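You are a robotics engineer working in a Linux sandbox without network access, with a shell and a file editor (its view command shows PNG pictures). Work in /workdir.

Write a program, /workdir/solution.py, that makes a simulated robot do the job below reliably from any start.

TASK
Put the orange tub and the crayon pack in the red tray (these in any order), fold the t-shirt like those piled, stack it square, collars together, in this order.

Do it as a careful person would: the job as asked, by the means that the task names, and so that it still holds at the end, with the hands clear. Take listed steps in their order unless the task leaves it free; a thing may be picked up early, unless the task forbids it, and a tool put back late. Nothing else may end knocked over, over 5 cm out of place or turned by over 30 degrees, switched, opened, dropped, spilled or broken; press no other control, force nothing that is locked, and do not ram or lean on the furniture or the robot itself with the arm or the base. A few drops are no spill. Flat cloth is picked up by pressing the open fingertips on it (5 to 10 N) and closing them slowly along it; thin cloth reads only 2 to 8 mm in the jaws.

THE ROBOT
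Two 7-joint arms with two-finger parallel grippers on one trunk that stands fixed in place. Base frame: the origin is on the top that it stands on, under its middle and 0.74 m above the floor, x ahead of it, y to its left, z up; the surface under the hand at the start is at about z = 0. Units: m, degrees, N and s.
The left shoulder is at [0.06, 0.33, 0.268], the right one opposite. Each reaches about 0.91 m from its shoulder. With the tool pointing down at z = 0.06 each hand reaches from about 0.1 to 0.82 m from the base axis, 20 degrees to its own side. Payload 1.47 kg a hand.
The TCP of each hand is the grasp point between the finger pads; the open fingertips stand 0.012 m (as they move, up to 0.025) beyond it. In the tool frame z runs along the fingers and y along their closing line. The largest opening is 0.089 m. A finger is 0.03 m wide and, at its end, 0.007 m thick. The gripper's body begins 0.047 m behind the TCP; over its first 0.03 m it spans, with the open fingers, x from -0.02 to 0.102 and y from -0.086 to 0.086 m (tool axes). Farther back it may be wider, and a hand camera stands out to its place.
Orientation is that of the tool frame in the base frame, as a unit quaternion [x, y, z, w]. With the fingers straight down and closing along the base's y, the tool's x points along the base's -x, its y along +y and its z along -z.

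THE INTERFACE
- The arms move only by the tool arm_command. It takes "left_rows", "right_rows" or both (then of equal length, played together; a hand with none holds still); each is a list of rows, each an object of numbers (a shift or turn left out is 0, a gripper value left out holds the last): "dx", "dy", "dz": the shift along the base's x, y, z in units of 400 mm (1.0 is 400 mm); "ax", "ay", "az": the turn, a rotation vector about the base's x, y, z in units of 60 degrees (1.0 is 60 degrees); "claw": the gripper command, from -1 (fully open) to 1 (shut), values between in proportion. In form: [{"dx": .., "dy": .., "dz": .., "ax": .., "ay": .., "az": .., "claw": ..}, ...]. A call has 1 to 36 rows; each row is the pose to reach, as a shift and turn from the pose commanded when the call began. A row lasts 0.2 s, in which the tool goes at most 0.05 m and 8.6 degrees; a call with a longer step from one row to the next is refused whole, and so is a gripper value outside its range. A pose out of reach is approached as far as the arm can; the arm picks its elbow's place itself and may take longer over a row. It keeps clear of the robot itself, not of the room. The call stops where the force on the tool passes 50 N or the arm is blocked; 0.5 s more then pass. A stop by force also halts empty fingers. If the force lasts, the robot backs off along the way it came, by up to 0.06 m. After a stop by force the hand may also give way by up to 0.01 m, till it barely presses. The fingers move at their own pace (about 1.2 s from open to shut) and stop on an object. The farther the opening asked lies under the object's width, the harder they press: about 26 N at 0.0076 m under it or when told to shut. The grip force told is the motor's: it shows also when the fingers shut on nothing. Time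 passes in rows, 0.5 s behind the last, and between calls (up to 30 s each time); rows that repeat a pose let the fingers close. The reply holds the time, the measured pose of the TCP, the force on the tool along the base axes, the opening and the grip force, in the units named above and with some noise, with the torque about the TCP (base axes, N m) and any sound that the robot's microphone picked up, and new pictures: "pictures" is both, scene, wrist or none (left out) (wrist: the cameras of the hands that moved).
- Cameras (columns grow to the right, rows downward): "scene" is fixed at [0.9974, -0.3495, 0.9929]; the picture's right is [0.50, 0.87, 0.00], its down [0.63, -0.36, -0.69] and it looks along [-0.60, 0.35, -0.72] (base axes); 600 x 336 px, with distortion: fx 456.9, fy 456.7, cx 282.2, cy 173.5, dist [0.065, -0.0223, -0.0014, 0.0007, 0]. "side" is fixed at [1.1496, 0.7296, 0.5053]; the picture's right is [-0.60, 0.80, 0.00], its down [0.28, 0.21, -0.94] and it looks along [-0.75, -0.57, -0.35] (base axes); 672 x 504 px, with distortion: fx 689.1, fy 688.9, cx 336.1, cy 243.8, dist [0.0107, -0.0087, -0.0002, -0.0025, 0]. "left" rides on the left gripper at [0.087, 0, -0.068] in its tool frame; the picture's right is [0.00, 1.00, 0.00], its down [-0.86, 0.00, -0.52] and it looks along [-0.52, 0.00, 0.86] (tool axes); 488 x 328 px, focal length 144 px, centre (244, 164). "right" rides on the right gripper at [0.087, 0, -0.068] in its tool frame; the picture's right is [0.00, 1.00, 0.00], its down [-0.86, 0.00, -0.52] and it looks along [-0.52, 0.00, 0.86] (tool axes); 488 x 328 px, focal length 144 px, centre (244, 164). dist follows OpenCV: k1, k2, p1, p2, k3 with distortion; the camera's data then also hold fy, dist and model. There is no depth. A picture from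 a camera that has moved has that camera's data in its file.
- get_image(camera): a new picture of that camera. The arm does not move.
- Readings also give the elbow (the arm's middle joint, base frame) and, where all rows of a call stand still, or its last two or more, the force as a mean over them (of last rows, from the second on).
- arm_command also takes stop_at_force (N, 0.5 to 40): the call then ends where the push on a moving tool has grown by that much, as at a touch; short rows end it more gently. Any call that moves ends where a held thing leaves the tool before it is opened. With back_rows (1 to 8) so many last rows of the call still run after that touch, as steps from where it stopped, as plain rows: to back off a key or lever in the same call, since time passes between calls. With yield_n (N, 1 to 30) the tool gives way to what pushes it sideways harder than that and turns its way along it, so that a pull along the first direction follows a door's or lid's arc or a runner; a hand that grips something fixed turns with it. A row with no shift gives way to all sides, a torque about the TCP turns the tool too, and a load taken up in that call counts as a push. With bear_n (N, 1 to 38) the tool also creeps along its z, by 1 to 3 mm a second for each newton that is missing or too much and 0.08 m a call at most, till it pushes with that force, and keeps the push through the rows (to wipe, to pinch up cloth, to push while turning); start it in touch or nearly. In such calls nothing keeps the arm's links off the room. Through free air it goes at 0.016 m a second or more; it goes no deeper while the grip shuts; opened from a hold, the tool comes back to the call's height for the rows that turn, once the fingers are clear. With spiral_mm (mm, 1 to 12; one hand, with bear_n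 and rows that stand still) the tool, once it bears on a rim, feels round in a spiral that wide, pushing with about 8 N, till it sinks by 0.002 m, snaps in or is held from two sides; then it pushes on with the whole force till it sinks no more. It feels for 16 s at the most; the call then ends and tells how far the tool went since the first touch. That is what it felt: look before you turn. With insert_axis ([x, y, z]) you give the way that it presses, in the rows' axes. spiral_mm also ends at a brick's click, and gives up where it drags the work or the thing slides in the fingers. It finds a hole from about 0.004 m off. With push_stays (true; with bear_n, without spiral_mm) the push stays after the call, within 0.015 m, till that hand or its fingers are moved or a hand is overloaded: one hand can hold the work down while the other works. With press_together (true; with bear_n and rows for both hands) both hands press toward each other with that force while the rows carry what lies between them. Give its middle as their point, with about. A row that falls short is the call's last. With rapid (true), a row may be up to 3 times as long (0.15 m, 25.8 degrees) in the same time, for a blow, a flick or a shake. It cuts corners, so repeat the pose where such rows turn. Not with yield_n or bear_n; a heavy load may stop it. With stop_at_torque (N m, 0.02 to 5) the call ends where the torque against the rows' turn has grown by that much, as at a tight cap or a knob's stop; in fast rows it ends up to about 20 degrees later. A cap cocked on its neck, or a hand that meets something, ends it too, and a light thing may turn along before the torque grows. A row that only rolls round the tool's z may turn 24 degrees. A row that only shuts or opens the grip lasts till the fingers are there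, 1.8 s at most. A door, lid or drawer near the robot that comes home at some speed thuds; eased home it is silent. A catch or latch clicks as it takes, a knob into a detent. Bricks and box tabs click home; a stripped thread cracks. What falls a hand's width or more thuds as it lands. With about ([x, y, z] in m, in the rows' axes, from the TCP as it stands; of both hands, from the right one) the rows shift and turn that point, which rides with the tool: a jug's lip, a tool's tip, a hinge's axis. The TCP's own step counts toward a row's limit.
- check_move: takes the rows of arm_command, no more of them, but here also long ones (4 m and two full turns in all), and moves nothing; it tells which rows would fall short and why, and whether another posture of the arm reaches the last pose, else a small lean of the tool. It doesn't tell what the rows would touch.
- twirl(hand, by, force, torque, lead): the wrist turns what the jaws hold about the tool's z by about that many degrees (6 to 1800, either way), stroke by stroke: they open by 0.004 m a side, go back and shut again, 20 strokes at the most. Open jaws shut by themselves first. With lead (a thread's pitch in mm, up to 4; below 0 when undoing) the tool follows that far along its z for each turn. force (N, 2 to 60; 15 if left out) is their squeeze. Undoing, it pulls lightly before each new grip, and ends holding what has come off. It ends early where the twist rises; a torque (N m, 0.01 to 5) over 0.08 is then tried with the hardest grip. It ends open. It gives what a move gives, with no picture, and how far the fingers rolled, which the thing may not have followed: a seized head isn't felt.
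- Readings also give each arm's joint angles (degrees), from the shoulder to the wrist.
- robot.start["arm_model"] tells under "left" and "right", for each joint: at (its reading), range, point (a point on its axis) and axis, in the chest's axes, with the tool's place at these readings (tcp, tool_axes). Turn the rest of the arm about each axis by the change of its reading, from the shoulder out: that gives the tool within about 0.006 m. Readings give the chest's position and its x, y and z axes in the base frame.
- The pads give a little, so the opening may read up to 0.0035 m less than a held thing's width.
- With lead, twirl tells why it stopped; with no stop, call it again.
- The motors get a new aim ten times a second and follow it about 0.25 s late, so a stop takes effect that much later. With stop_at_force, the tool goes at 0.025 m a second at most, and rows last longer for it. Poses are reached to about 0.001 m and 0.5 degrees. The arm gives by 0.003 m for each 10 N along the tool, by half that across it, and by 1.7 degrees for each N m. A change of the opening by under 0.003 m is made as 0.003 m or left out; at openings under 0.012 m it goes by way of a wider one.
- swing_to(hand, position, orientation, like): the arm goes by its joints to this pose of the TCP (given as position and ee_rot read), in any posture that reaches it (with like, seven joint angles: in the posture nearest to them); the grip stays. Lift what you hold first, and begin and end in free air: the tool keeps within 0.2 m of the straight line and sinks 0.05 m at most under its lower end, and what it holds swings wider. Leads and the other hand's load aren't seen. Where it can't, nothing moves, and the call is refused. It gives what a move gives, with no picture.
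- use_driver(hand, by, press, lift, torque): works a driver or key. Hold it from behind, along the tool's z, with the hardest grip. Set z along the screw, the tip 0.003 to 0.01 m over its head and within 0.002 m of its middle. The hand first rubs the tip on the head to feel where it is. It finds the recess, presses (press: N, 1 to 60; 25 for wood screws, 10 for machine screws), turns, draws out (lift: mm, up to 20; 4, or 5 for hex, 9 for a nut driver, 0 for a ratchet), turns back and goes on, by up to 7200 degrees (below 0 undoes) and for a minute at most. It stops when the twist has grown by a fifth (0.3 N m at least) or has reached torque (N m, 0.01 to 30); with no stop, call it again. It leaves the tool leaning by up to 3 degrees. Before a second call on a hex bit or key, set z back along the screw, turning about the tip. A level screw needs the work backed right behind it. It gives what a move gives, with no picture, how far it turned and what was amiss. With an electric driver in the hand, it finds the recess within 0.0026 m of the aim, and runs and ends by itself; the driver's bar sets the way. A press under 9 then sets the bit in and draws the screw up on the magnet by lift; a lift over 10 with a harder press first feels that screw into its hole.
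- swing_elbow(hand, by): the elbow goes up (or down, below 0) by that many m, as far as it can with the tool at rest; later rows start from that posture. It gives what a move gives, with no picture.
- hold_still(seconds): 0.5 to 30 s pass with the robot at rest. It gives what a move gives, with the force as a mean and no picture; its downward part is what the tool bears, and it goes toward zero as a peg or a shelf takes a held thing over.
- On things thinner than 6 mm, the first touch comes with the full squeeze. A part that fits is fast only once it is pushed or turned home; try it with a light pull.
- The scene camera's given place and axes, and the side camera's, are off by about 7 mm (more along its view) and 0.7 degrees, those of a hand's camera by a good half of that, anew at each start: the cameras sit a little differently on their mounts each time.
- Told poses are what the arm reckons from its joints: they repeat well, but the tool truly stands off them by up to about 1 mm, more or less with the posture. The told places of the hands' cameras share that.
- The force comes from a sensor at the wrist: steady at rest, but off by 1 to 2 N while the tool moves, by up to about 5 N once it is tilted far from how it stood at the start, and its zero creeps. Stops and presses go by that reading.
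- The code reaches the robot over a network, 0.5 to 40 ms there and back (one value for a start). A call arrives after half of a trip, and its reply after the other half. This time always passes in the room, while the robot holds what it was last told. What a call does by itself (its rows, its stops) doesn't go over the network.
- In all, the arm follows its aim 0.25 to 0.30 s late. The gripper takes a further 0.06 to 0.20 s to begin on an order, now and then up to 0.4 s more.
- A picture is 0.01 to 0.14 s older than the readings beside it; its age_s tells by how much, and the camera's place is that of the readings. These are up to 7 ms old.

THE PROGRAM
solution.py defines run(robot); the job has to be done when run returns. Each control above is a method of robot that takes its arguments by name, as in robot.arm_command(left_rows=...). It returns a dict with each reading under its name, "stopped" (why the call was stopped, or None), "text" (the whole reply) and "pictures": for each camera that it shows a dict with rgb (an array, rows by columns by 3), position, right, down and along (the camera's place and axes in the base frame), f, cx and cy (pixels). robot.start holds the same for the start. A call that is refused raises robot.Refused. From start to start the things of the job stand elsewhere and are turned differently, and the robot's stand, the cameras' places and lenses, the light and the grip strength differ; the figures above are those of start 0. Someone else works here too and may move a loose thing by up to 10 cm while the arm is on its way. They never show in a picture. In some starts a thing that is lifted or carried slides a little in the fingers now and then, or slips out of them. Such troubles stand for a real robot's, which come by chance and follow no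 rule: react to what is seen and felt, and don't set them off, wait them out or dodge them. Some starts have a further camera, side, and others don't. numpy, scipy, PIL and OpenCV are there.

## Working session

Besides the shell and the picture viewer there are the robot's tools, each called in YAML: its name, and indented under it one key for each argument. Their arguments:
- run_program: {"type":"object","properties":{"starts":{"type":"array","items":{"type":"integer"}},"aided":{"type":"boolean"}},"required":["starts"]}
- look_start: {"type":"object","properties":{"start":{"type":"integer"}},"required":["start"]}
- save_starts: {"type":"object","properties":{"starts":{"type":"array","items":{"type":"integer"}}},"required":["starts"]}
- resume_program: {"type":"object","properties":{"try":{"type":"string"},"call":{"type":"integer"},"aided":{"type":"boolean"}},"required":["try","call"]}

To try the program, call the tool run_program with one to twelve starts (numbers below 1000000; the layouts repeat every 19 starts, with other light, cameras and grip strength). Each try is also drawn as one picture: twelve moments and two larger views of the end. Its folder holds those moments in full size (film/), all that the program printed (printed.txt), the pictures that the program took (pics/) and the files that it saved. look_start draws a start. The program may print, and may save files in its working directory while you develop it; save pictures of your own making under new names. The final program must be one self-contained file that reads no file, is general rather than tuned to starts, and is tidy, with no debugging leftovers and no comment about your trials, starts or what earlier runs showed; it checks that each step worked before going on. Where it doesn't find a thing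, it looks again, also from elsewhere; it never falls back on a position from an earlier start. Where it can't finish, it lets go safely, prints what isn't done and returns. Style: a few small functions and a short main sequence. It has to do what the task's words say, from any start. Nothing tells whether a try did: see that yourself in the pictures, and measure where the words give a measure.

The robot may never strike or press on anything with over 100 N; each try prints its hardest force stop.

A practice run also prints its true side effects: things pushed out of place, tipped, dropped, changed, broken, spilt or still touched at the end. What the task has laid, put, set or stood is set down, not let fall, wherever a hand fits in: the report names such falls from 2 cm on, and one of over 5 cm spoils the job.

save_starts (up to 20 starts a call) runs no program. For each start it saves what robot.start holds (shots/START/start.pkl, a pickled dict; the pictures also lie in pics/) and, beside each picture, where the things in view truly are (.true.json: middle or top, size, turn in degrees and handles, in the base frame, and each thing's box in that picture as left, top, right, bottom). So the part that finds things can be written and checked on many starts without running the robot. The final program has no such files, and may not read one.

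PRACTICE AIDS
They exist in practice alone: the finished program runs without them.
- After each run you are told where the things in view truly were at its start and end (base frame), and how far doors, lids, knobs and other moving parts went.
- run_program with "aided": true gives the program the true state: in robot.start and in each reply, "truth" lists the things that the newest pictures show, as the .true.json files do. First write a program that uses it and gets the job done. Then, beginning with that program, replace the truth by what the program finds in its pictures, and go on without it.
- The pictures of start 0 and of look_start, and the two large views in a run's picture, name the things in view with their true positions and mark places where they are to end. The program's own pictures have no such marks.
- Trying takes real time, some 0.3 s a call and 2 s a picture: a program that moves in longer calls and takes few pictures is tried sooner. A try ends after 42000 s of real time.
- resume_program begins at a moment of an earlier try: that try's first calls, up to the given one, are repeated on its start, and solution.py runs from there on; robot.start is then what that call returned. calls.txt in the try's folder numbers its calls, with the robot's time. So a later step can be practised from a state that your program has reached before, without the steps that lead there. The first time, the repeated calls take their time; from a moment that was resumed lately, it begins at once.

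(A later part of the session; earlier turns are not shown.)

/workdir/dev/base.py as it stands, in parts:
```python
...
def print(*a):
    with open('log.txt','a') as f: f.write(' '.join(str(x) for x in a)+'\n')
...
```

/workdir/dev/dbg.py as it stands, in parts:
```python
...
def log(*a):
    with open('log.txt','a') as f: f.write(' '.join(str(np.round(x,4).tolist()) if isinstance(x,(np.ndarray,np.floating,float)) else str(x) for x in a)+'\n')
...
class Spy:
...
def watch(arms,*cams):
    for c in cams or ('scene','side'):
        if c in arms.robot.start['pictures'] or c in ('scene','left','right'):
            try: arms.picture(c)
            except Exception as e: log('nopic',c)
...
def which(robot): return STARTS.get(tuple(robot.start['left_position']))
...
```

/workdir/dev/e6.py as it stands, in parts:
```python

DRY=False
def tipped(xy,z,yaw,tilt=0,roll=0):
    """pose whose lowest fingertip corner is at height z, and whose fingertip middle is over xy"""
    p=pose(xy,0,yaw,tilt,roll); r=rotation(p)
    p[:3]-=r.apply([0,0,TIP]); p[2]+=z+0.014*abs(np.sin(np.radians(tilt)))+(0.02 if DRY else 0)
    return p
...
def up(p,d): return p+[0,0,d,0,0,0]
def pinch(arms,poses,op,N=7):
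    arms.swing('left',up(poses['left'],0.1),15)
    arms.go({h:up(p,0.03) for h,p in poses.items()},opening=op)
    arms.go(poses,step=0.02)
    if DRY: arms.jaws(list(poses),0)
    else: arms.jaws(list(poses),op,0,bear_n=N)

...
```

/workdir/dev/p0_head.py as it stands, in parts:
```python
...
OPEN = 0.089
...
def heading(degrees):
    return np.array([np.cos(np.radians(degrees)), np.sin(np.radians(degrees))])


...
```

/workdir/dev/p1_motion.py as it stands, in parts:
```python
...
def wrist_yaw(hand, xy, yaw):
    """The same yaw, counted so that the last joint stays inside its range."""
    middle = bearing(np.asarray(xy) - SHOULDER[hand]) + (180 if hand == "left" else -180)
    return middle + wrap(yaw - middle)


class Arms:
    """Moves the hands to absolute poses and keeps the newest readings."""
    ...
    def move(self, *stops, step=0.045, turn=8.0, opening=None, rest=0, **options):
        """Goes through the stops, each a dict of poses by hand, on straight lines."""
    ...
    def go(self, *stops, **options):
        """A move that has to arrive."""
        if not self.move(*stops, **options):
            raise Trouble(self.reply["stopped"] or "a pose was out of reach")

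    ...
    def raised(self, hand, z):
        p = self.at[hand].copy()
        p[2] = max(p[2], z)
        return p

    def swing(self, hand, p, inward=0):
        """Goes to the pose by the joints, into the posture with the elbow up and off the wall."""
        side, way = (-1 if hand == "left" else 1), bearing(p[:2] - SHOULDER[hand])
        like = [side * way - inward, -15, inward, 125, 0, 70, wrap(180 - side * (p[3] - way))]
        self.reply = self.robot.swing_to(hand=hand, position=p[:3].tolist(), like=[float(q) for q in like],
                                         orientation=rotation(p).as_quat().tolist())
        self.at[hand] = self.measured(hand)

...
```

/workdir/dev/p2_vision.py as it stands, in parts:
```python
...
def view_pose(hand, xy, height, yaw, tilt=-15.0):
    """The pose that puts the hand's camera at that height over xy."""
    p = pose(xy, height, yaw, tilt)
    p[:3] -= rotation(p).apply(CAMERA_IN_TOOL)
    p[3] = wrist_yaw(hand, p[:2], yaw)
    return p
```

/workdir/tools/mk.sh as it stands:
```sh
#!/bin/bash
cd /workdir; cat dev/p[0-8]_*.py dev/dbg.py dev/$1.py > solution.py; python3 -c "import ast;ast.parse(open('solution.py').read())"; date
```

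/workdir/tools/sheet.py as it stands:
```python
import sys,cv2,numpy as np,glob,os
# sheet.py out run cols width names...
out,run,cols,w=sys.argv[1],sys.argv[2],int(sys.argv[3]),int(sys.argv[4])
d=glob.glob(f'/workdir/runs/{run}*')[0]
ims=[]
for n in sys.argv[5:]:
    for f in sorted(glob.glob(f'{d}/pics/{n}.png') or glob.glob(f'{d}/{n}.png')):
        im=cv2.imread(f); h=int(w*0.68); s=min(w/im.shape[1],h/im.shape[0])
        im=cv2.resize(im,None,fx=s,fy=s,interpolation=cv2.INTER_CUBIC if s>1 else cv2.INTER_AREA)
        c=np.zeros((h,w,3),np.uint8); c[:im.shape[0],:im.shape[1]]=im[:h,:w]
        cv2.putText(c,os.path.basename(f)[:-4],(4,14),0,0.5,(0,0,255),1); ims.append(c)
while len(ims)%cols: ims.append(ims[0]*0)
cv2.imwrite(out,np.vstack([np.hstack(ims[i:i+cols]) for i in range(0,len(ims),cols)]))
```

```bash
cd /workdir; for s in 2 3 4 7 12 13; do echo == $s; grep -vE '^\[|^\{' runs/010_start$s/log.txt | cut -c1-250; done; grep -E '^\[' runs/010_start3/log.txt | grep -v get_image | sed -E 's/ eL.*\]//; s/, /,/g' | cut -c1-190; ls runs/010_start3/*.png | xargs -n1 basename | tr '\n' ' '
```

```text
== 2
shirt 136.1948 0.3276 0.5135 0.4446 0.4237 [-0.0336, -0.0121] 0.0538
after1 108.284 near -0.0235 [[-0.002, 0.265], [0.001, 0.26], [-0.004, 0.249], [-0.0, 0.305], [-0.001, 0.229]] 0.4445
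op2 grips 0.189 0.1948 0.3643 0.3857
after2 111.1653 [0.189, 0.188, 0.186, 0.189, 0.183] 0.4383
after3 111.8792 [0.205, 0.242, 0.249, 0.262] 0.2493
== 3
shirt 132.333 0.3269 0.5127 0.4456 0.4219 [-0.0414, 0.0134] 0.0515
after1 107.8608 near -0.0047 [[0.005, 0.134], [-0.0, 0.256], [-0.004, 0.244], [0.0, 0.3], [0.006, 0.249]] 0.454
op2 grips 0.189 0.1739 0.3676 0.3839
after2 107.2309 [0.187, 0.188, 0.193, 0.188, 0.19] 0.4507
after3 105.8756 [0.187, 0.215, 0.254, 0.286] 0.2421
== 4
shirt 136.5572 0.3229 0.5074 0.4402 0.4197 [-0.0205, 0.0244] 0.0517
after1 107.1247 near -0.0153 [[-0.004, 0.253], [0.001, 0.253], [0.003, 0.246], [0.0, 0.299], [-0.008, 0.217]] 0.4384
op2 grips 0.178 0.18 0.3742 0.3817
after2 107.2253 [0.171, 0.169, 0.17, 0.172, 0.177] 0.4391
after3 107.1153 [0.181, 0.217, 0.248, 0.261] 0.2419
== 7
shirt 133.9677 0.3273 0.5133 0.4459 0.4254 [-0.0318, 0.0162] 0.0527
after1 108.6406 near -0.0129 [[0.003, 0.259], [-0.0, 0.252], [0.0, 0.245], [0.001, 0.297], [0.0, 0.197]] 0.4448
op2 grips 0.178 0.1868 0.3578 0.3874
after2 108.9672 [0.155, 0.16, 0.167, 0.166, 0.178] 0.4442
TROUBLE stopped in row 8 (left hand): the arm was blocked (forearm on something outside); the commanded pose is now the measured one
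== 12
shirt 135.0085 0.3252 0.51 0.4446 0.418 [-0.0074, -0.0043] 0.0507
TROUBLE stopped in row 3 (right hand): the held thing left the tool; the commanded pose is now the measured one
== 13
shirt 134.5726 0.3256 0.5103 0.4414 0.4213 [-0.0227, 0.0006] 0.0534
after1 110.5346 near -0.0041 [[-0.001, 0.251], [0.002, 0.25], [-0.0, 0.248], [0.0, 0.322], [0.005, 0.217]] 0.4375
op2 grips 0.183 0.1871 0.367 0.3833
after2 109.6984 [0.174, 0.172, 0.178, 0.182, 0.188] 0.4358
[1] t=1.7 2s R uv[-0.395,-0.004] z0.2001 F[0.2,0.2,0.1] op0.0887 g0.0  
[2] t=4.5 3s L uv[0.229,0.214] z0.2277 F[0.2,0.0,-0.3] op0.0887 g0.1 
[4] t=7.2 3s L uv[-0.013,0.15] z0.3753 F[-0.1,0.2,-0.1] op0.0887 g0.2 
[5] t=8.3 2s L uv[-0.013,0.15] z0.3754 F[0.1,0.4,-0.1] op0.0887 g0.0 R uv[-0.394,-0.006] z0.2002 F[0.5,0.1,0.1] op0.0887 g0.0 
['orange tub','odds tray','crayon pack','blue t-shirt','folded blue t-shirt','red tray']
[7] t=11.3 3s L uv[-0.118,0.404] z0.1325 F[0.0,0.1,0.0] op0.0887 g0.0 
[8] t=14.0 4s L uv[-0.118,0.405] z0.0628 F[0.6,0.4,0.1] op0.0248 g0.0 R uv[-0.135,0.035] z0.0598 F[0.2,0.0,0.2] op0.0245 g0.1 
[9] t=15.8 19s L uv[-0.118,0.406] z0.0327 F[0.2,0.1,0.0] op0.0248 g0.0 R uv[-0.135,0.036] z0.0292 F[0.2,0.1,0.4] op0.0245 g0.0 
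[10] t=21.5 116s L uv[-0.117,0.407] z0.031 F[0.7,0.1,8.5] op0.004 g3.4 R uv[-0.132,0.036] z0.0269 F[-0.3,-0.2,7.0] op0.0016 g28.3 
[11] t=25.0 61s L uv[0.173,0.36] z0.2629 F[0.1,-0.5,-0.5] op0.0036 g2.9 R uv[-0.012,0.007] z0.2617 F[-0.3,1.2,0.1] op0.0013 g28.3 
[13] t=28.8 56s L uv[-0.027,0.464] z0.0314 F[0.2,0.0,1.2] op0.0036 g2.4 R uv[-0.213,0.112] z0.0286 F[-0.1,0.8,0.7] op0.0013 g28.0 
[14] t=29.9 18s L uv[-0.027,0.464] z0.0319 F[-0.9,-0.3,2.0] op0.0196 g0.0 R uv[-0.213,0.112] z0.0287 F[-0.2,-0.2,0.6] op0.0203 g0.0 
[15] t=30.9 13s L uv[-0.027,0.464] z0.0829 F[-0.3,0.2,-0.3] op0.0196 g0.1 R uv[-0.213,0.111] z0.0801 F[0.4,-0.2,-0.3] op0.0203 g0.0 
[16] t=33.6 9s L uv[-0.046,0.192] z0.3732 F[-0.2,0.1,-0.2] op0.0887 g0.0 R uv[-0.396,-0.006] z0.1949 F[0.3,-0.1,0.0] op0.0887 g0.1 
[18] t=35.4 4s L uv[0.115,0.395] z0.1287 F[0.1,0.1,-0.4] op0.0887 g0.1 
[19] t=38.5 8s L uv[0.114,0.394] z0.0593 F[0.0,0.0,-0.3] op0.0252 g0.0 R uv[-0.042,0.059] z0.0556 F[0.2,-0.3,0.0] op0.0248 g0.0 
[20] t=39.4 12s L uv[0.114,0.395] z0.0303 F[-0.2,0.4,1.9] op0.0252 g0.0 R uv[-0.041,0.059] z0.0288 F[-0.2,-0.8,3.8] op0.0248 g0.7 
[21] t=45.2 130s L uv[0.116,0.394] z0.0292 F[0.2,0.1,8.0] op0.0029 g4.8 R uv[-0.04,0.06] z0.0283 F[-1.0,-1.5,8.1] op0.0049 g3.9 
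[22] t=48.5 52s L uv[-0.019,0.459] z0.1882 F[0.1,0.2,-0.2] op0.0023 g4.6 R uv[-0.205,0.108] z0.1837 F[0.0,0.1,-0.1] op0.0029 g27.5 
[24] t=50.7 36s L uv[0.117,0.387] z0.03 F[-0.5,-0.1,1.9] op0.0023 g4.5 R uv[-0.062,0.036] z0.0286 F[-1.4,-0.4,4.9] op0.0029 g28.4 
[25] t=52.3 32s L uv[0.118,0.387] z0.03 F[1.0,0.2,2.8] op0.0196 g0.0 R uv[-0.062,0.036] z0.0293 F[0.8,0.2,2.5] op0.02 g0.2 
[26] t=53.3 17s L uv[0.116,0.387] z0.0809 F[0.0,0.4,0.1] op0.0196 g0.1 R uv[-0.063,0.035] z0.0763 F[0.6,0.0,0.0] op0.02 g0.1 
[27] t=56.8 6s L uv[-0.047,0.191] z0.3715 F[0.6,0.5,0.2] op0.0887 g0.1 R uv[-0.397,-0.006] z0.1922 F[0.3,-0.1,0.2] op0.0887 g0.0 
[29] t=60.5 6s L uv[0.033,0.205] z0.1372 F[0.0,0.4,0.0] op0.0887 g0.1 
[30] t=63.8 5s L uv[0.034,0.205] z0.0661 F[-0.1,0.1,-0.1] op0.0396 g0.2 R uv[-0.117,0.282] z0.0599 F[-0.1,0.7,0.6] op0.04 g0.0 
[31] t=65.5 23s L uv[0.034,0.205] z0.0368 F[0.1,0.4,-0.2] op0.04 g0.1 R uv[-0.117,0.282] z0.0295 F[-0.3,0.7,1.9] op0.04 g0.9 
[32] t=71.2 125s L uv[0.033,0.205] z0.03 F[-0.2,-0.7,7.3] op0.0032 g11.9 R uv[-0.114,0.282] z0.0295 F[0.0,-0.1,7.3] op0.0043 g6.7 
[33] t=73.7 47s L uv[0.057,0.25] z0.2581 F[-0.2,0.0,-0.3] op0.0029 g12.0 R uv[-0.097,0.328] z0.2573 F[0.2,0.6,0.2] op0.0043 g6.9 
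[36] t=76.7 56s L uv[-0.053,0.037] z0.0352 F[-0.7,0.5,0.9] op0.0029 g11.4 R uv[-0.208,0.115] z0.035 F[-0.3,1.0,1.3] op0.0043 g6.6 
[37] t=78.1 22s L uv[-0.054,0.037] z0.0348 F[-0.1,0.1,-0.2] op0.0301 g0.0 R uv[-0.208,0.116] z0.0347 F[-0.2,0.6,0.8] op0.0304 g0.0 
[38] t=79.4 14s L uv[-0.061,0.024] z0.0933 F[0.0,0.2,-0.1] op0.0301 g0.1 R uv[-0.215,0.102] z0.0932 F[-0.1,0.6,0.4] op0.0304 g0.0 
[39] t=81.8 5s R uv[-0.396,-0.005] z0.1942 F[0.0,-0.2,0.3] op0.0304 g0.0  
[40] t=84.1 4s L uv[-0.142,0.208] z0.2102 F[0.3,0.2,-0.3] op0.0887 g0.2 R uv[-0.396,-0.005] z0.1945 F[0.0,-0.2,-0.1] op0.0887 g0.1 
[44] t=85.7 3s L uv[-0.147,0.088] z0.1411 F[0.1,0.2,-0.3] op0.0887 g0.1 
[45] t=87.2 3s L uv[-0.148,0.089] z0.07 F[0.3,0.1,-0.3] op0.04 g0.0 
[46] t=88.1 9s L uv[-0.148,0.089] z0.0401 F[0.3,0.6,-0.2] op0.04 g0.0 
[47] t=93.8 106s L uv[-0.142,0.085] z0.0334 F[-0.6,1.9,7.8] op0.0068 g5.5 
[48] t=96.6 41s L uv[-0.09,0.194] z0.2756 F[0.0,0.3,-1.0] op0.0032 g28.5 
[52] t=101.4 67s L uv[0.41,0.268] z0.3147 F[0.4,0.3,-1.3] op0.0032 g28.0 
[55] t=104.8 64s L uv[0.334,0.068] z0.0804 F[0.0,2.1,2.5] op0.0032 g27.7 
[58] t=106.3 26s L uv[0.333,0.068] z0.0776 F[0.5,-0.2,0.1] op0.0403 g0.0 
[59] t=107.6 15s L uv[0.327,0.054] z0.1542 F[0.2,0.1,-0.3] op0.0403 g0.1 
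[60] t=109.2 3s L uv[0.3,0.193] z0.1928 F[0.3,0.3,-0.1] op0.0887 g0.2 
c003_left.png c006_left.png c012_scene.png c017_left.png c023_scene.png c028_left.png c034_scene.png c035_side.png c041_left.png c042_scene.png c043_side.png c049_scene.png c050_side.png c051_right.png c053_scene.png c054_side.png c056_scene.png c057_side.png c061_left.png c062_scene.png c063_side.png film.png 
```

```bash
cd /workdir; rm -f out/a.png; python3 tools/sheet.py out/a.png 010_start3 4 490 'c017*' 'c023*' 'c028*' 'c034*' 'c035*' 'c041*' 'c043*' 'c050*' 'c051*' 'c054*' 'c057*' 'c061*' 'c062*' 'c063*' 'c003*' 'c006*'
```

```text
(no output)
```

View /workdir/out/a.png

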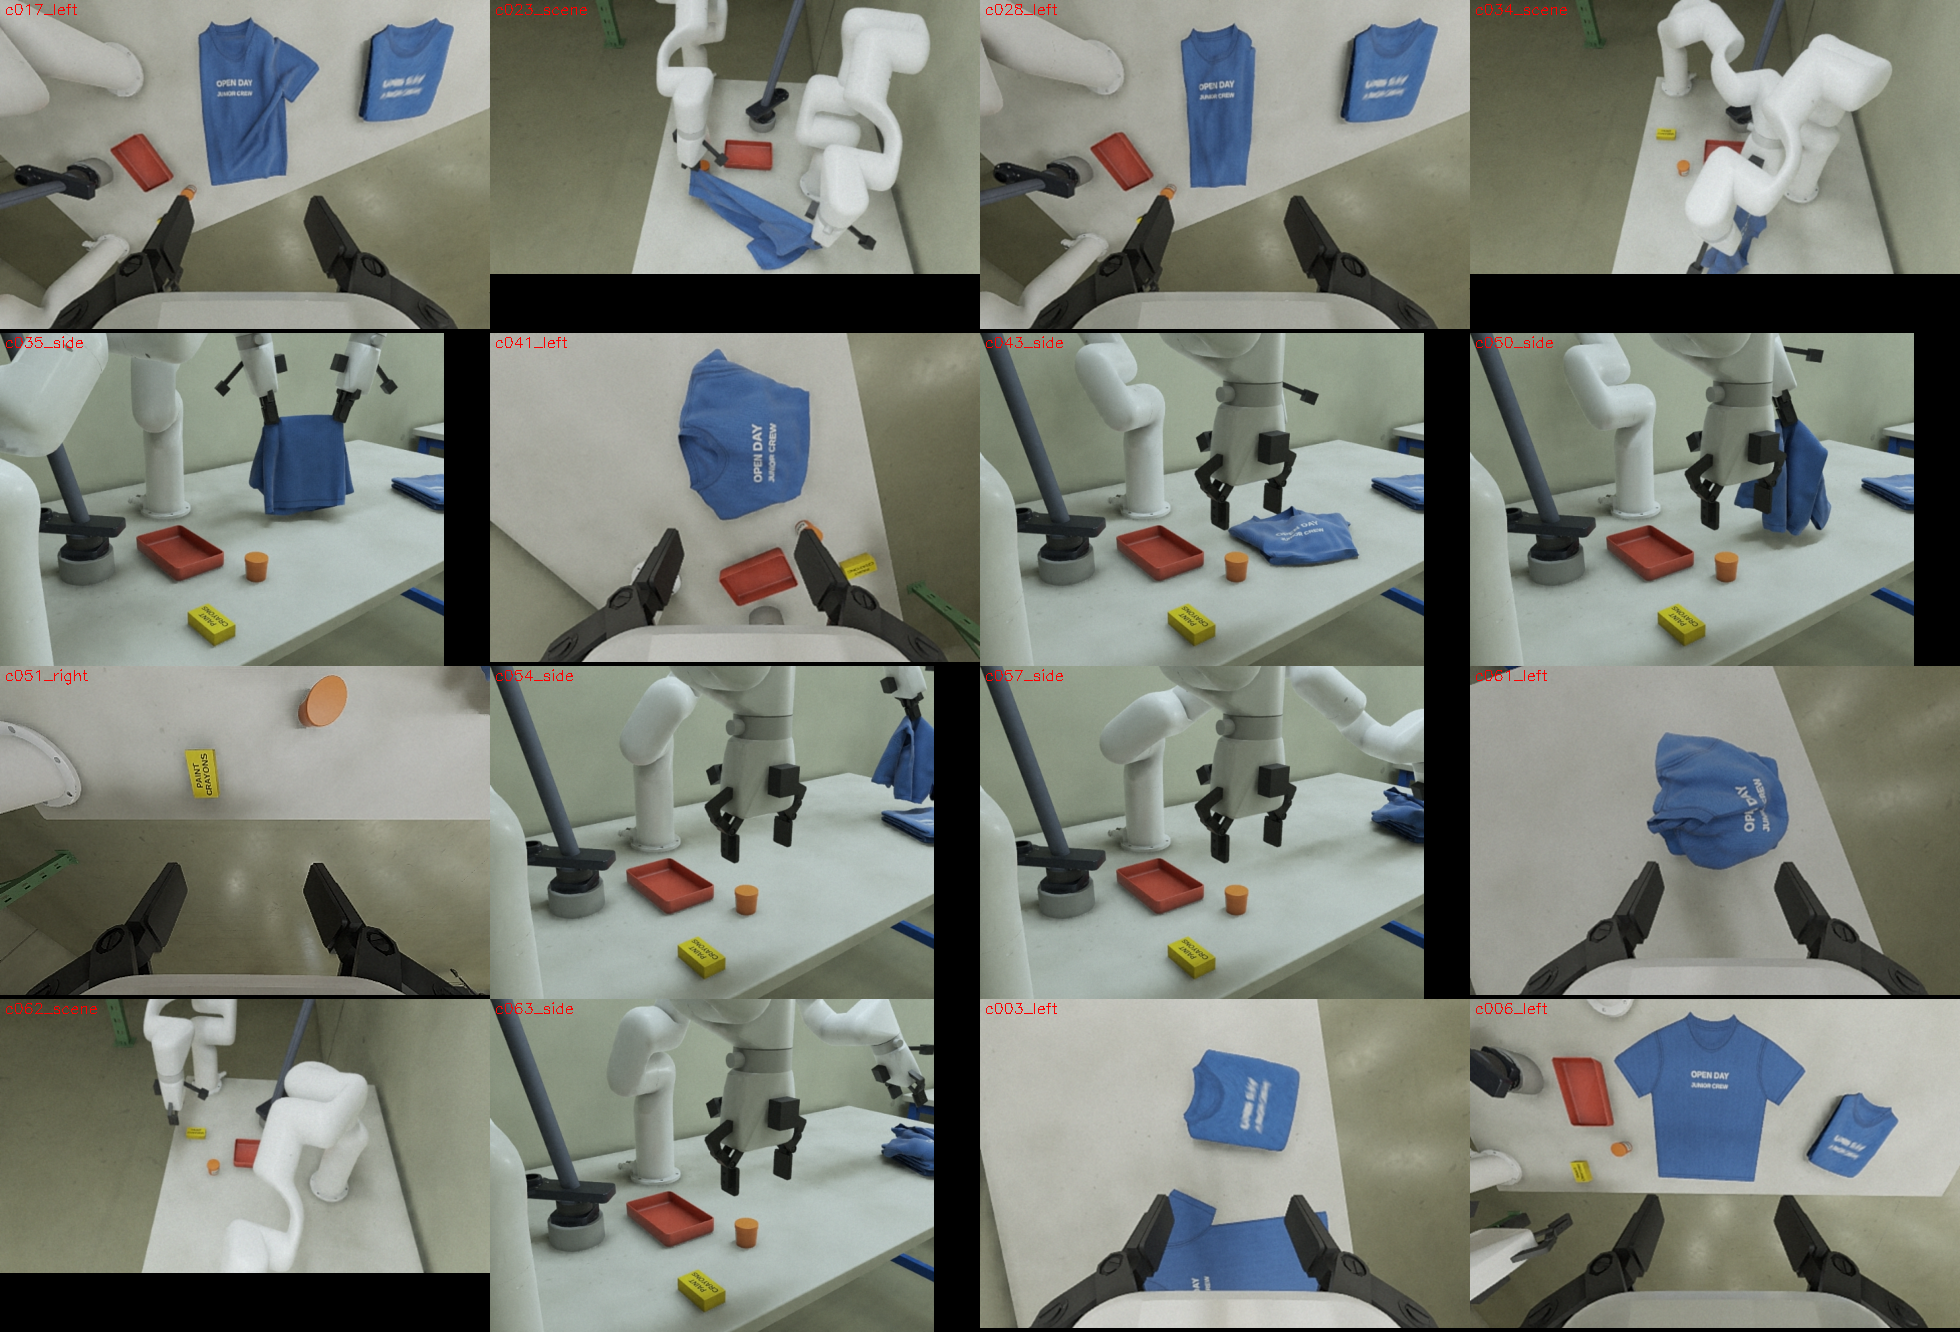

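```bash
cd /workdir; cat > tools/multi.py <<'E'
import sys,cv2,numpy as np,glob,os
sys.path.insert(0,'/workdir/tools'); from geo import *
# multi.py out run cols  -> ortho views of all left pictures listed as "VIEW n x y ang z" in log, or raw names
out,run,w=sys.argv[1],sys.argv[2],int(sys.argv[3]); pats=sys.argv[4:]
rows=[]
for d in sorted(glob.glob(f'/workdir/runs/{run}*'),key=lambda d:(len(d),d)):
    ims=[]
    for p in pats:
        cam,_,idx=p.partition(':'); fs=sorted(glob.glob(f'{d}/c*_{cam}.png'))
        for i in map(int,idx.split(',')):
            c=np.zeros((int(w*0.68),w,3),np.uint8)
            if -len(fs)<=i<len(fs):
                im=cv2.imread(fs[i]); s=min(w/im.shape[1],c.shape[0]/im.shape[0]); im=cv2.resize(im,None,fx=s,fy=s,interpolation=cv2.INTER_AREA)
                c[:im.shape[0],:im.shape[1]]=im[:c.shape[0],:w]; cv2.putText(c,d.split('_')[-1][5:]+' '+os.path.basename(fs[i])[:-4],(4,14),0,0.5,(0,0,255),1)
            ims.append(c)
    rows.append(np.hstack(ims))
cv2.imwrite(out,np.vstack(rows))
E
rm -f out/a.png; python3 tools/multi.py out/a.png 010 400 left:2,3,4,-1; grep -E '^\[(9|10|11)\]' runs/010_start12/log.txt | cut -c1-200;  tail -n 22 runs/010_start13/log.txt | grep -v get_im | cut -c1-120
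```

```text
[9] t=13.6 6s L uv[-0.099, 0.382] z0.0328 F[-0.2, -0.1, 0.3] op0.0196 g0.1 R uv[-0.098, 0.014] z0.0304 F[0.0, 0.2, 0.4] op0.0199 g0.1 eL[-0.28, 0.48] q[-33, -7, 40, 161, -16, 47, 154] 
[10] t=19.3 108s L uv[-0.098, 0.382] z0.0311 F[-0.1, -0.6, 7.5] op0.0029 g21.2 R uv[-0.097, 0.014] z0.0275 F[-0.3, -0.2, 6.7] op0.0029 g3.3 eL[-0.28, 0.48] q[-34, -6, 40, 161, -17, 47, 154] 
[11] t=20.7 27s L uv[-0.048, 0.382] z0.0942 F[0.1, -0.5, -0.1] op0.0029 g21.1 R uv[-0.087, 0.016] z0.0883 F[-0.2, 0.1, 0.4] op0.0 g17.1 eL[-0.34, 0.5] q[-32, -20, 30, 158, -9, 51, 131] stopped in row 
after2 109.6984 [0.174, 0.172, 0.178, 0.182, 0.188] 0.4358
[29] t=51.4 5s L uv[-0.069, 0.242] z0.1368 F[0.2, 0.1, 0.2] op0.0889 g0.1 eL[-0.31, 0.54] q[0, -18, 7, 151, 3, 46, 24] 
[30] t=52.3 2s L uv[-0.069, 0.242] z0.067 F[-0.1, 0.0, 0.6] op0.0495 g0.1 eL[-0.27, 0.49] q[0, -6, 7, 155, 1, 31, 26] 
[31] t=53.3 6s L uv[-0.069, 0.242] z0.0372 F[0.1, 0.0, 0.3] op0.0495 g0.1 eL[-0.25, 0.47] q[0, 0, 7, 155, 0, 25, 27] 
[32] t=55.0 23s L uv[-0.069, 0.242] z0.0303 F[0.2, 0.1, 0.1] op0.0 g14.1 eL[-0.24, 0.47] q[0, 0, 7, 155, 0, 23, 27] 
[33] t=57.6 16s L uv[-0.069, 0.242] z0.275 F[0.1, 0.2, 0.0] op0.0 g13.7 eL[-0.34, 0.57] q[0, -27, 6, 134, 2, 72, 24] 
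[37] t=61.8 10s L uv[0.338, 0.224] z0.3186 F[-0.6, -0.8, 0.3] op0.0 g14.4 eL[-0.14, 0.43] q[-11, 22, -5, 82, -17, 53, 41
[40] t=65.3 11s L uv[0.356, 0.014] z0.0801 F[-0.5, -0.7, 0.5] op0.0 g14.2 eL[-0.06, 0.32] q[-3, 62, -2, 56, -16, 35, 54]
[43] t=66.9 4s L uv[0.356, 0.014] z0.08 F[-0.5, -0.8, 0.7] op0.04 g0.0 eL[-0.06, 0.33] q[-3, 62, -2, 56, -16, 34, 54] 
[44] t=68.4 3s L uv[0.358, 0.001] z0.1572 F[-0.6, -0.8, 0.8] op0.04 g0.1 eL[-0.06, 0.33] q[-4, 58, 0, 51, -14, 41, 50] 
[45] t=70.0 3s L uv[0.272, 0.108] z0.1962 F[-0.8, -0.9, -0.1] op0.0884 g0.0 eL[-0.15, 0.37] q[5, 28, -10, 93, -28, 39, 6
```

View /workdir/out/a.png

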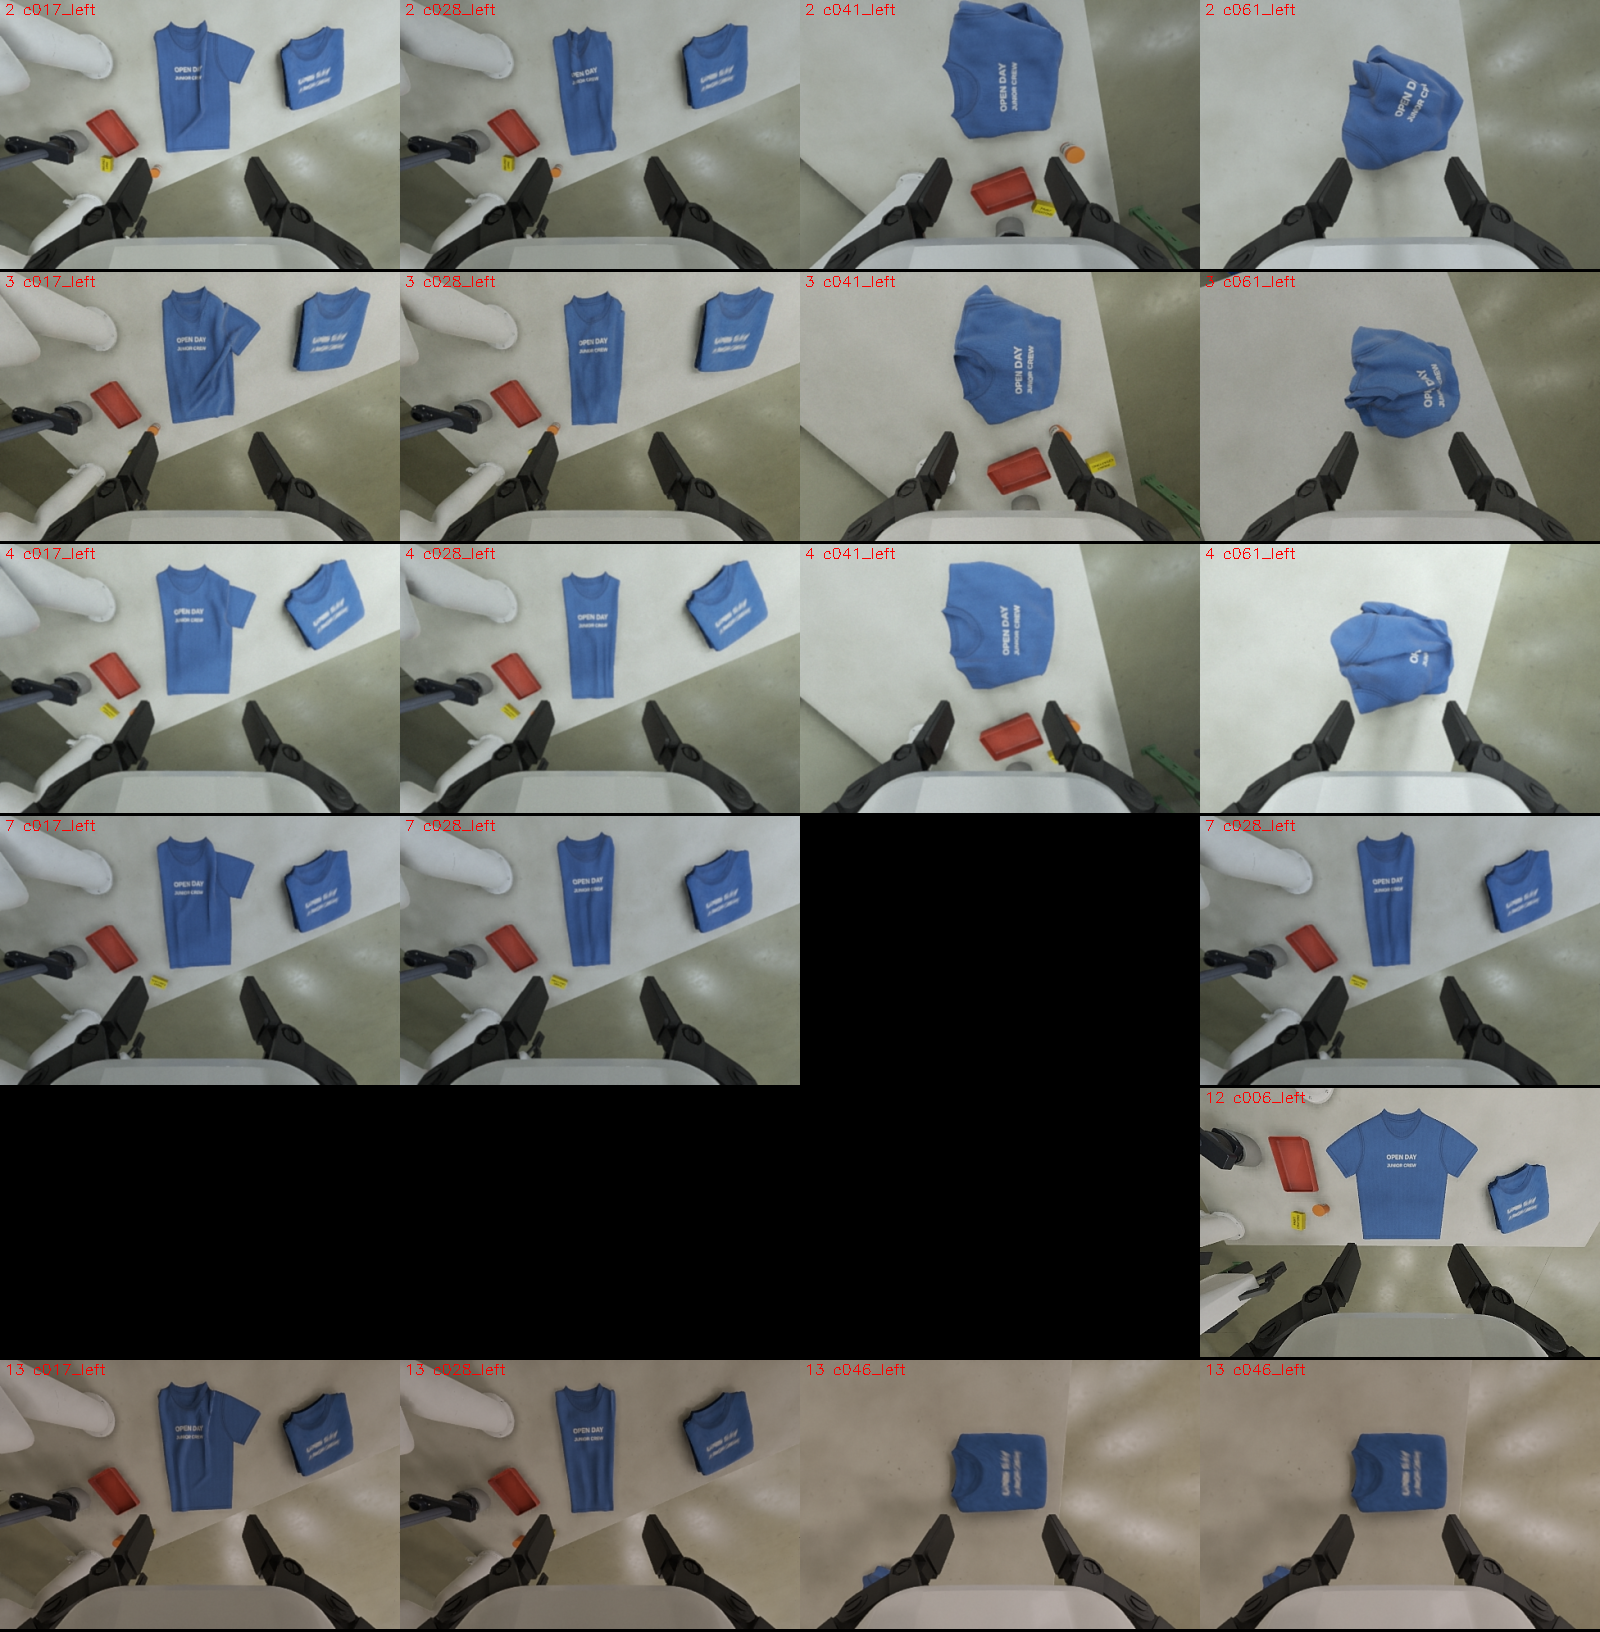

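```bash
cd /workdir; python3 - <<'E'
s=open('dev/e6.py').read()
lib=s[:s.index('def pinch')].replace('DRY=False\n','DRY=False\n')
open('dev/lib.py','w').write(lib)
open('dev/e7.py','w').write(lib+'''
def piles(arms,tag):
    o=arms.robot.get_image(camera='left')
    log(tag,[(t['centre'],t['yaw']) for t in o['truth'] if t['name'].startswith('folded')])
def run(robot):
    k=which(robot); arms=Arms(Spy(robot))
    try:
        arms.swing('left',view_pose('left',(0.66,0.5),0.33,215,-30),15); piles(arms,'before')
        T=arms.robot.truth['folded blue t-shirt']; pc=np.array(T['centre'][:2]); py=T['yaw']
        y=wrist_yaw('left',pc,py+180)
        if k==13:
            at=lambda d,z:{'left':tipped(pc+d*heading(py),z,y,-15)}
            arms.go(at(-0.02,0.07),opening=0.07); arms.move(at(-0.02,0.03),step=0.01,stop_at_force=3)
            arms.move({'left':arms.at['left']},rest=3,bear_n=8)
            p=arms.at['left'].copy(); p[:2]-=0.04*heading(py)
            arms.move({'left':p},step=0.01,rest=2,bear_n=8)
        else:
            at=lambda d,z:{'left':tipped(pc+d*heading(py),z,y,0)}
            arms.go(at(-0.15,0.08),at(-0.15,0.006),opening=0.07)
            arms.move(at(-0.075,0.006),step=0.01,stop_at_force=10)
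        piles(arms,'pushed'); watch(arms,'left')
        arms.go({'left':arms.raised('left',0.12)},{'left':view_pose('left',(0.66,0.5),0.33,215,-30)},opening=OPEN); piles(arms,'after')
    except Trouble as e: log('TROUBLE',e)
''')
E
tools/mk.sh e7
```

```text
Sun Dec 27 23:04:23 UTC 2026
```

run_program:
  starts: [13,3]
  aided: true

```text
start 13: the program ran to its end; ended at 13 s after 10 calls; force stops 0; side effects: none; picture: runs/011_start13/film.png
truly, at the start (base frame, m): orange tub middle [0.197, -0.147, 0.021], turned 19.0 degrees; odds tray top [0.156, 0.085, 0.004], turned 135.0 degrees; crayon pack middle [0.304, -0.073, 0.011], turned -173.0 degrees; blue t-shirt middle [0.446, 0.309, 0.002], its own corners (two of the hem, then the upper outer ends) [[0.491, 0.028, 0.002], [0.727, 0.262, 0.002], [0.544, 0.568, 0.003], [0.186, 0.213, 0.003]], the middle of its top edge [0.303, 0.453, 0.002], 100% lying open; folded blue t-shirt middle [0.788, 0.498, 0.031], turned 50.0 degrees; folded blue t-shirt middle [0.781, 0.511, 0.01], turned 47.0 degrees
truly, at the end (base frame, m): orange tub middle [0.197, -0.147, 0.021], turned 19.0 degrees; odds tray top [0.156, 0.085, 0.004], turned 135.0 degrees; crayon pack middle [0.304, -0.073, 0.011], turned -173.0 degrees; blue t-shirt middle [0.446, 0.309, 0.002], its own corners (two of the hem, then the upper outer ends) [[0.491, 0.028, 0.002], [0.727, 0.262, 0.002], [0.544, 0.568, 0.003], [0.186, 0.213, 0.003]], the middle of its top edge [0.303, 0.453, 0.002], 100% lying open; folded blue t-shirt middle [0.765, 0.469, 0.031], turned 50.0 degrees; folded blue t-shirt middle [0.758, 0.482, 0.01], turned 47.0 degrees

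start 3: the program ran to its end; ended at 13 s after 8 calls; force stops 0; side effects: none; picture: runs/011_start3/film.png
truly, at the start (base frame, m): orange tub middle [0.316, 0.031, 0.021], turned -147.0 degrees; odds tray top [0.156, 0.085, 0.004], turned 135.0 degrees; crayon pack middle [0.261, -0.139, 0.011], turned 136.0 degrees; blue t-shirt middle [0.419, 0.307, 0.002], its own corners (two of the hem, then the upper outer ends) [[0.454, 0.023, 0.002], [0.699, 0.249, 0.002], [0.527, 0.562, 0.002], [0.156, 0.22, 0.003]], the middle of its top edge [0.282, 0.456, 0.002], 100% lying open; folded blue t-shirt middle [0.773, 0.546, 0.031], turned 24.0 degrees; red tray middle [0.156, 0.085, 0.015], turned 135.0 degrees
truly, at the end (base frame, m): orange tub middle [0.316, 0.031, 0.021], turned -147.0 degrees; odds tray top [0.156, 0.085, 0.004], turned 135.0 degrees; crayon pack middle [0.261, -0.139, 0.011], turned 136.0 degrees; blue t-shirt middle [0.419, 0.307, 0.002], its own corners (two of the hem, then the upper outer ends) [[0.454, 0.023, 0.002], [0.699, 0.249, 0.002], [0.527, 0.562, 0.002], [0.156, 0.22, 0.003]], the middle of its top edge [0.282, 0.456, 0.002], 100% lying open; folded blue t-shirt middle [0.802, 0.556, 0.031], turned 22.0 degrees; folded blue t-shirt middle [0.796, 0.564, 0.01], turned 21.0 degrees; red tray middle [0.156, 0.085, 0.015], turned 135.0 degrees
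```

```bash
cd /workdir; for s in 13 3; do sed -E 's/ eL[^s]*//' runs/011_start$s/log.txt | cut -c1-250; done; cat runs/011_start3/pics/000_scene.json | head -c 300; python3 -c "
import json,glob
for f in glob.glob('shots/3/**/*.true.json',recursive=True):
    d=json.load(open(f)); d=d if isinstance(d,list) else d.get('things',d)
    for t in d:
        if 'fold' in t['name']: print(t)
"
```

```text
[1] t=2.8 5s L uv[0.229, 0.214] z0.2275 F[-0.8, -1.1, 0.5] op0.0889 g0.0
[2] get_image left
before [([0.788, 0.498, 0.031], 50.0), ([0.781, 0.511, 0.01], 47.0)]
[3] t=5.2 3s L uv[0.334, 0.115] z0.0996 F[-0.3, -0.5, 0.2] op0.07 g0.0
[4] t=7.5 6s L uv[0.334, 0.114] z0.063 F[-0.4, -0.6, 0.5] op0.07 g0.3stopped in row 5 (left hand): the force on the tool changed by as much as was asked; the commanded pose now lies on the row's line
[5] t=8.9 6s L uv[0.335, 0.114] z0.06 F[-1.7, -1.9, 4.4] op0.0704 g0.8
[6] t=10.8 9s L uv[0.302, 0.111] z0.0577 F[2.9, 1.3, 9.1] op0.0713 g2.6
[7] get_image left
pushed [([0.767, 0.473, 0.028], 50.0), ([0.76, 0.485, 0.01], 48.0)]
[8] get_image left
[9] t=12.7 5s L uv[0.225, 0.216] z0.2195 F[-1.0, -1.5, 0.6] op0.0889 g0.0
[10] get_image left
after [([0.765, 0.469, 0.031], 50.0), ([0.758, 0.482, 0.01], 47.0)]
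[1] t=2.9 4s L uv[0.23, 0.214] z0.2278 F[0.2, 0.5, 0.1] op0.0887 g0.1
[2] get_image left
before [([0.773, 0.546, 0.031], 24.0), ([0.775, 0.556, 0.01], 22.0)]
[3] t=5.6 5s L uv[0.243, 0.214] z0.0319 F[-0.1, 0.5, -0.2] op0.07 g0.0
[4] t=9.9 11s L uv[0.312, 0.187] z0.0313 F[0.0, 0.4, -0.1] op0.07 g0.0
[5] get_image left
pushed [([0.802, 0.556, 0.031], 22.0), ([0.796, 0.564, 0.01], 21.0)]
[6] get_image left
[7] t=12.5 5s L uv[0.228, 0.215] z0.2278 F[0.3, 0.1, -0.3] op0.0887 g0.0
[8] get_image left
after [([0.802, 0.556, 0.031], 22.0), ([0.796, 0.564, 0.01], 21.0)]
{"position": [0.7783, 0.6433, 1.0715], "right": [-0.7585, 0.6517, 0.0], "down": [0.5022, 0.5846, -0.6372], "along": [-0.4153, -0.4833, -0.7707], "f": 456.9, "cx": 282.2, "cy": 173.5, "fy": 456.7, "dist": [0.065, -0.0223, -0.0014, 0.0007, 0], "model": "radial", "age_s": 0.061}{'name': 'folded blue t-shirt', 'centre': [0.773, 0.546, 0.031], 'size': [0.189, 0.229, 0.021], 'yaw': 24.0, 'tilt': 0, 'foot_top_z': [0.021, 0.042], 'box': [592, 213, 682, 259]}
{'name': 'folded blue t-shirt', 'centre': [0.773, 0.546, 0.031], 'size': [0.189, 0.229, 0.021], 'yaw': 24.0, 'tilt': 0, 'foot_top_z': [0.021, 0.042]}
{'name': 'folded blue t-shirt', 'centre': [0.773, 0.546, 0.031], 'size': [0.189, 0.229, 0.021], 'yaw': 24.0, 'tilt': 0, 'foot_top_z': [0.021, 0.042], 'box': [376, 187, 457, 236]}
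{'name': 'folded blue t-shirt', 'centre': [0.773, 0.546, 0.031], 'size': [0.189, 0.229, 0.021], 'yaw': 24.0, 'tilt': 0, 'foot_top_z': [0.021, 0.042], 'box': [251, 198, 309, 245]}
```

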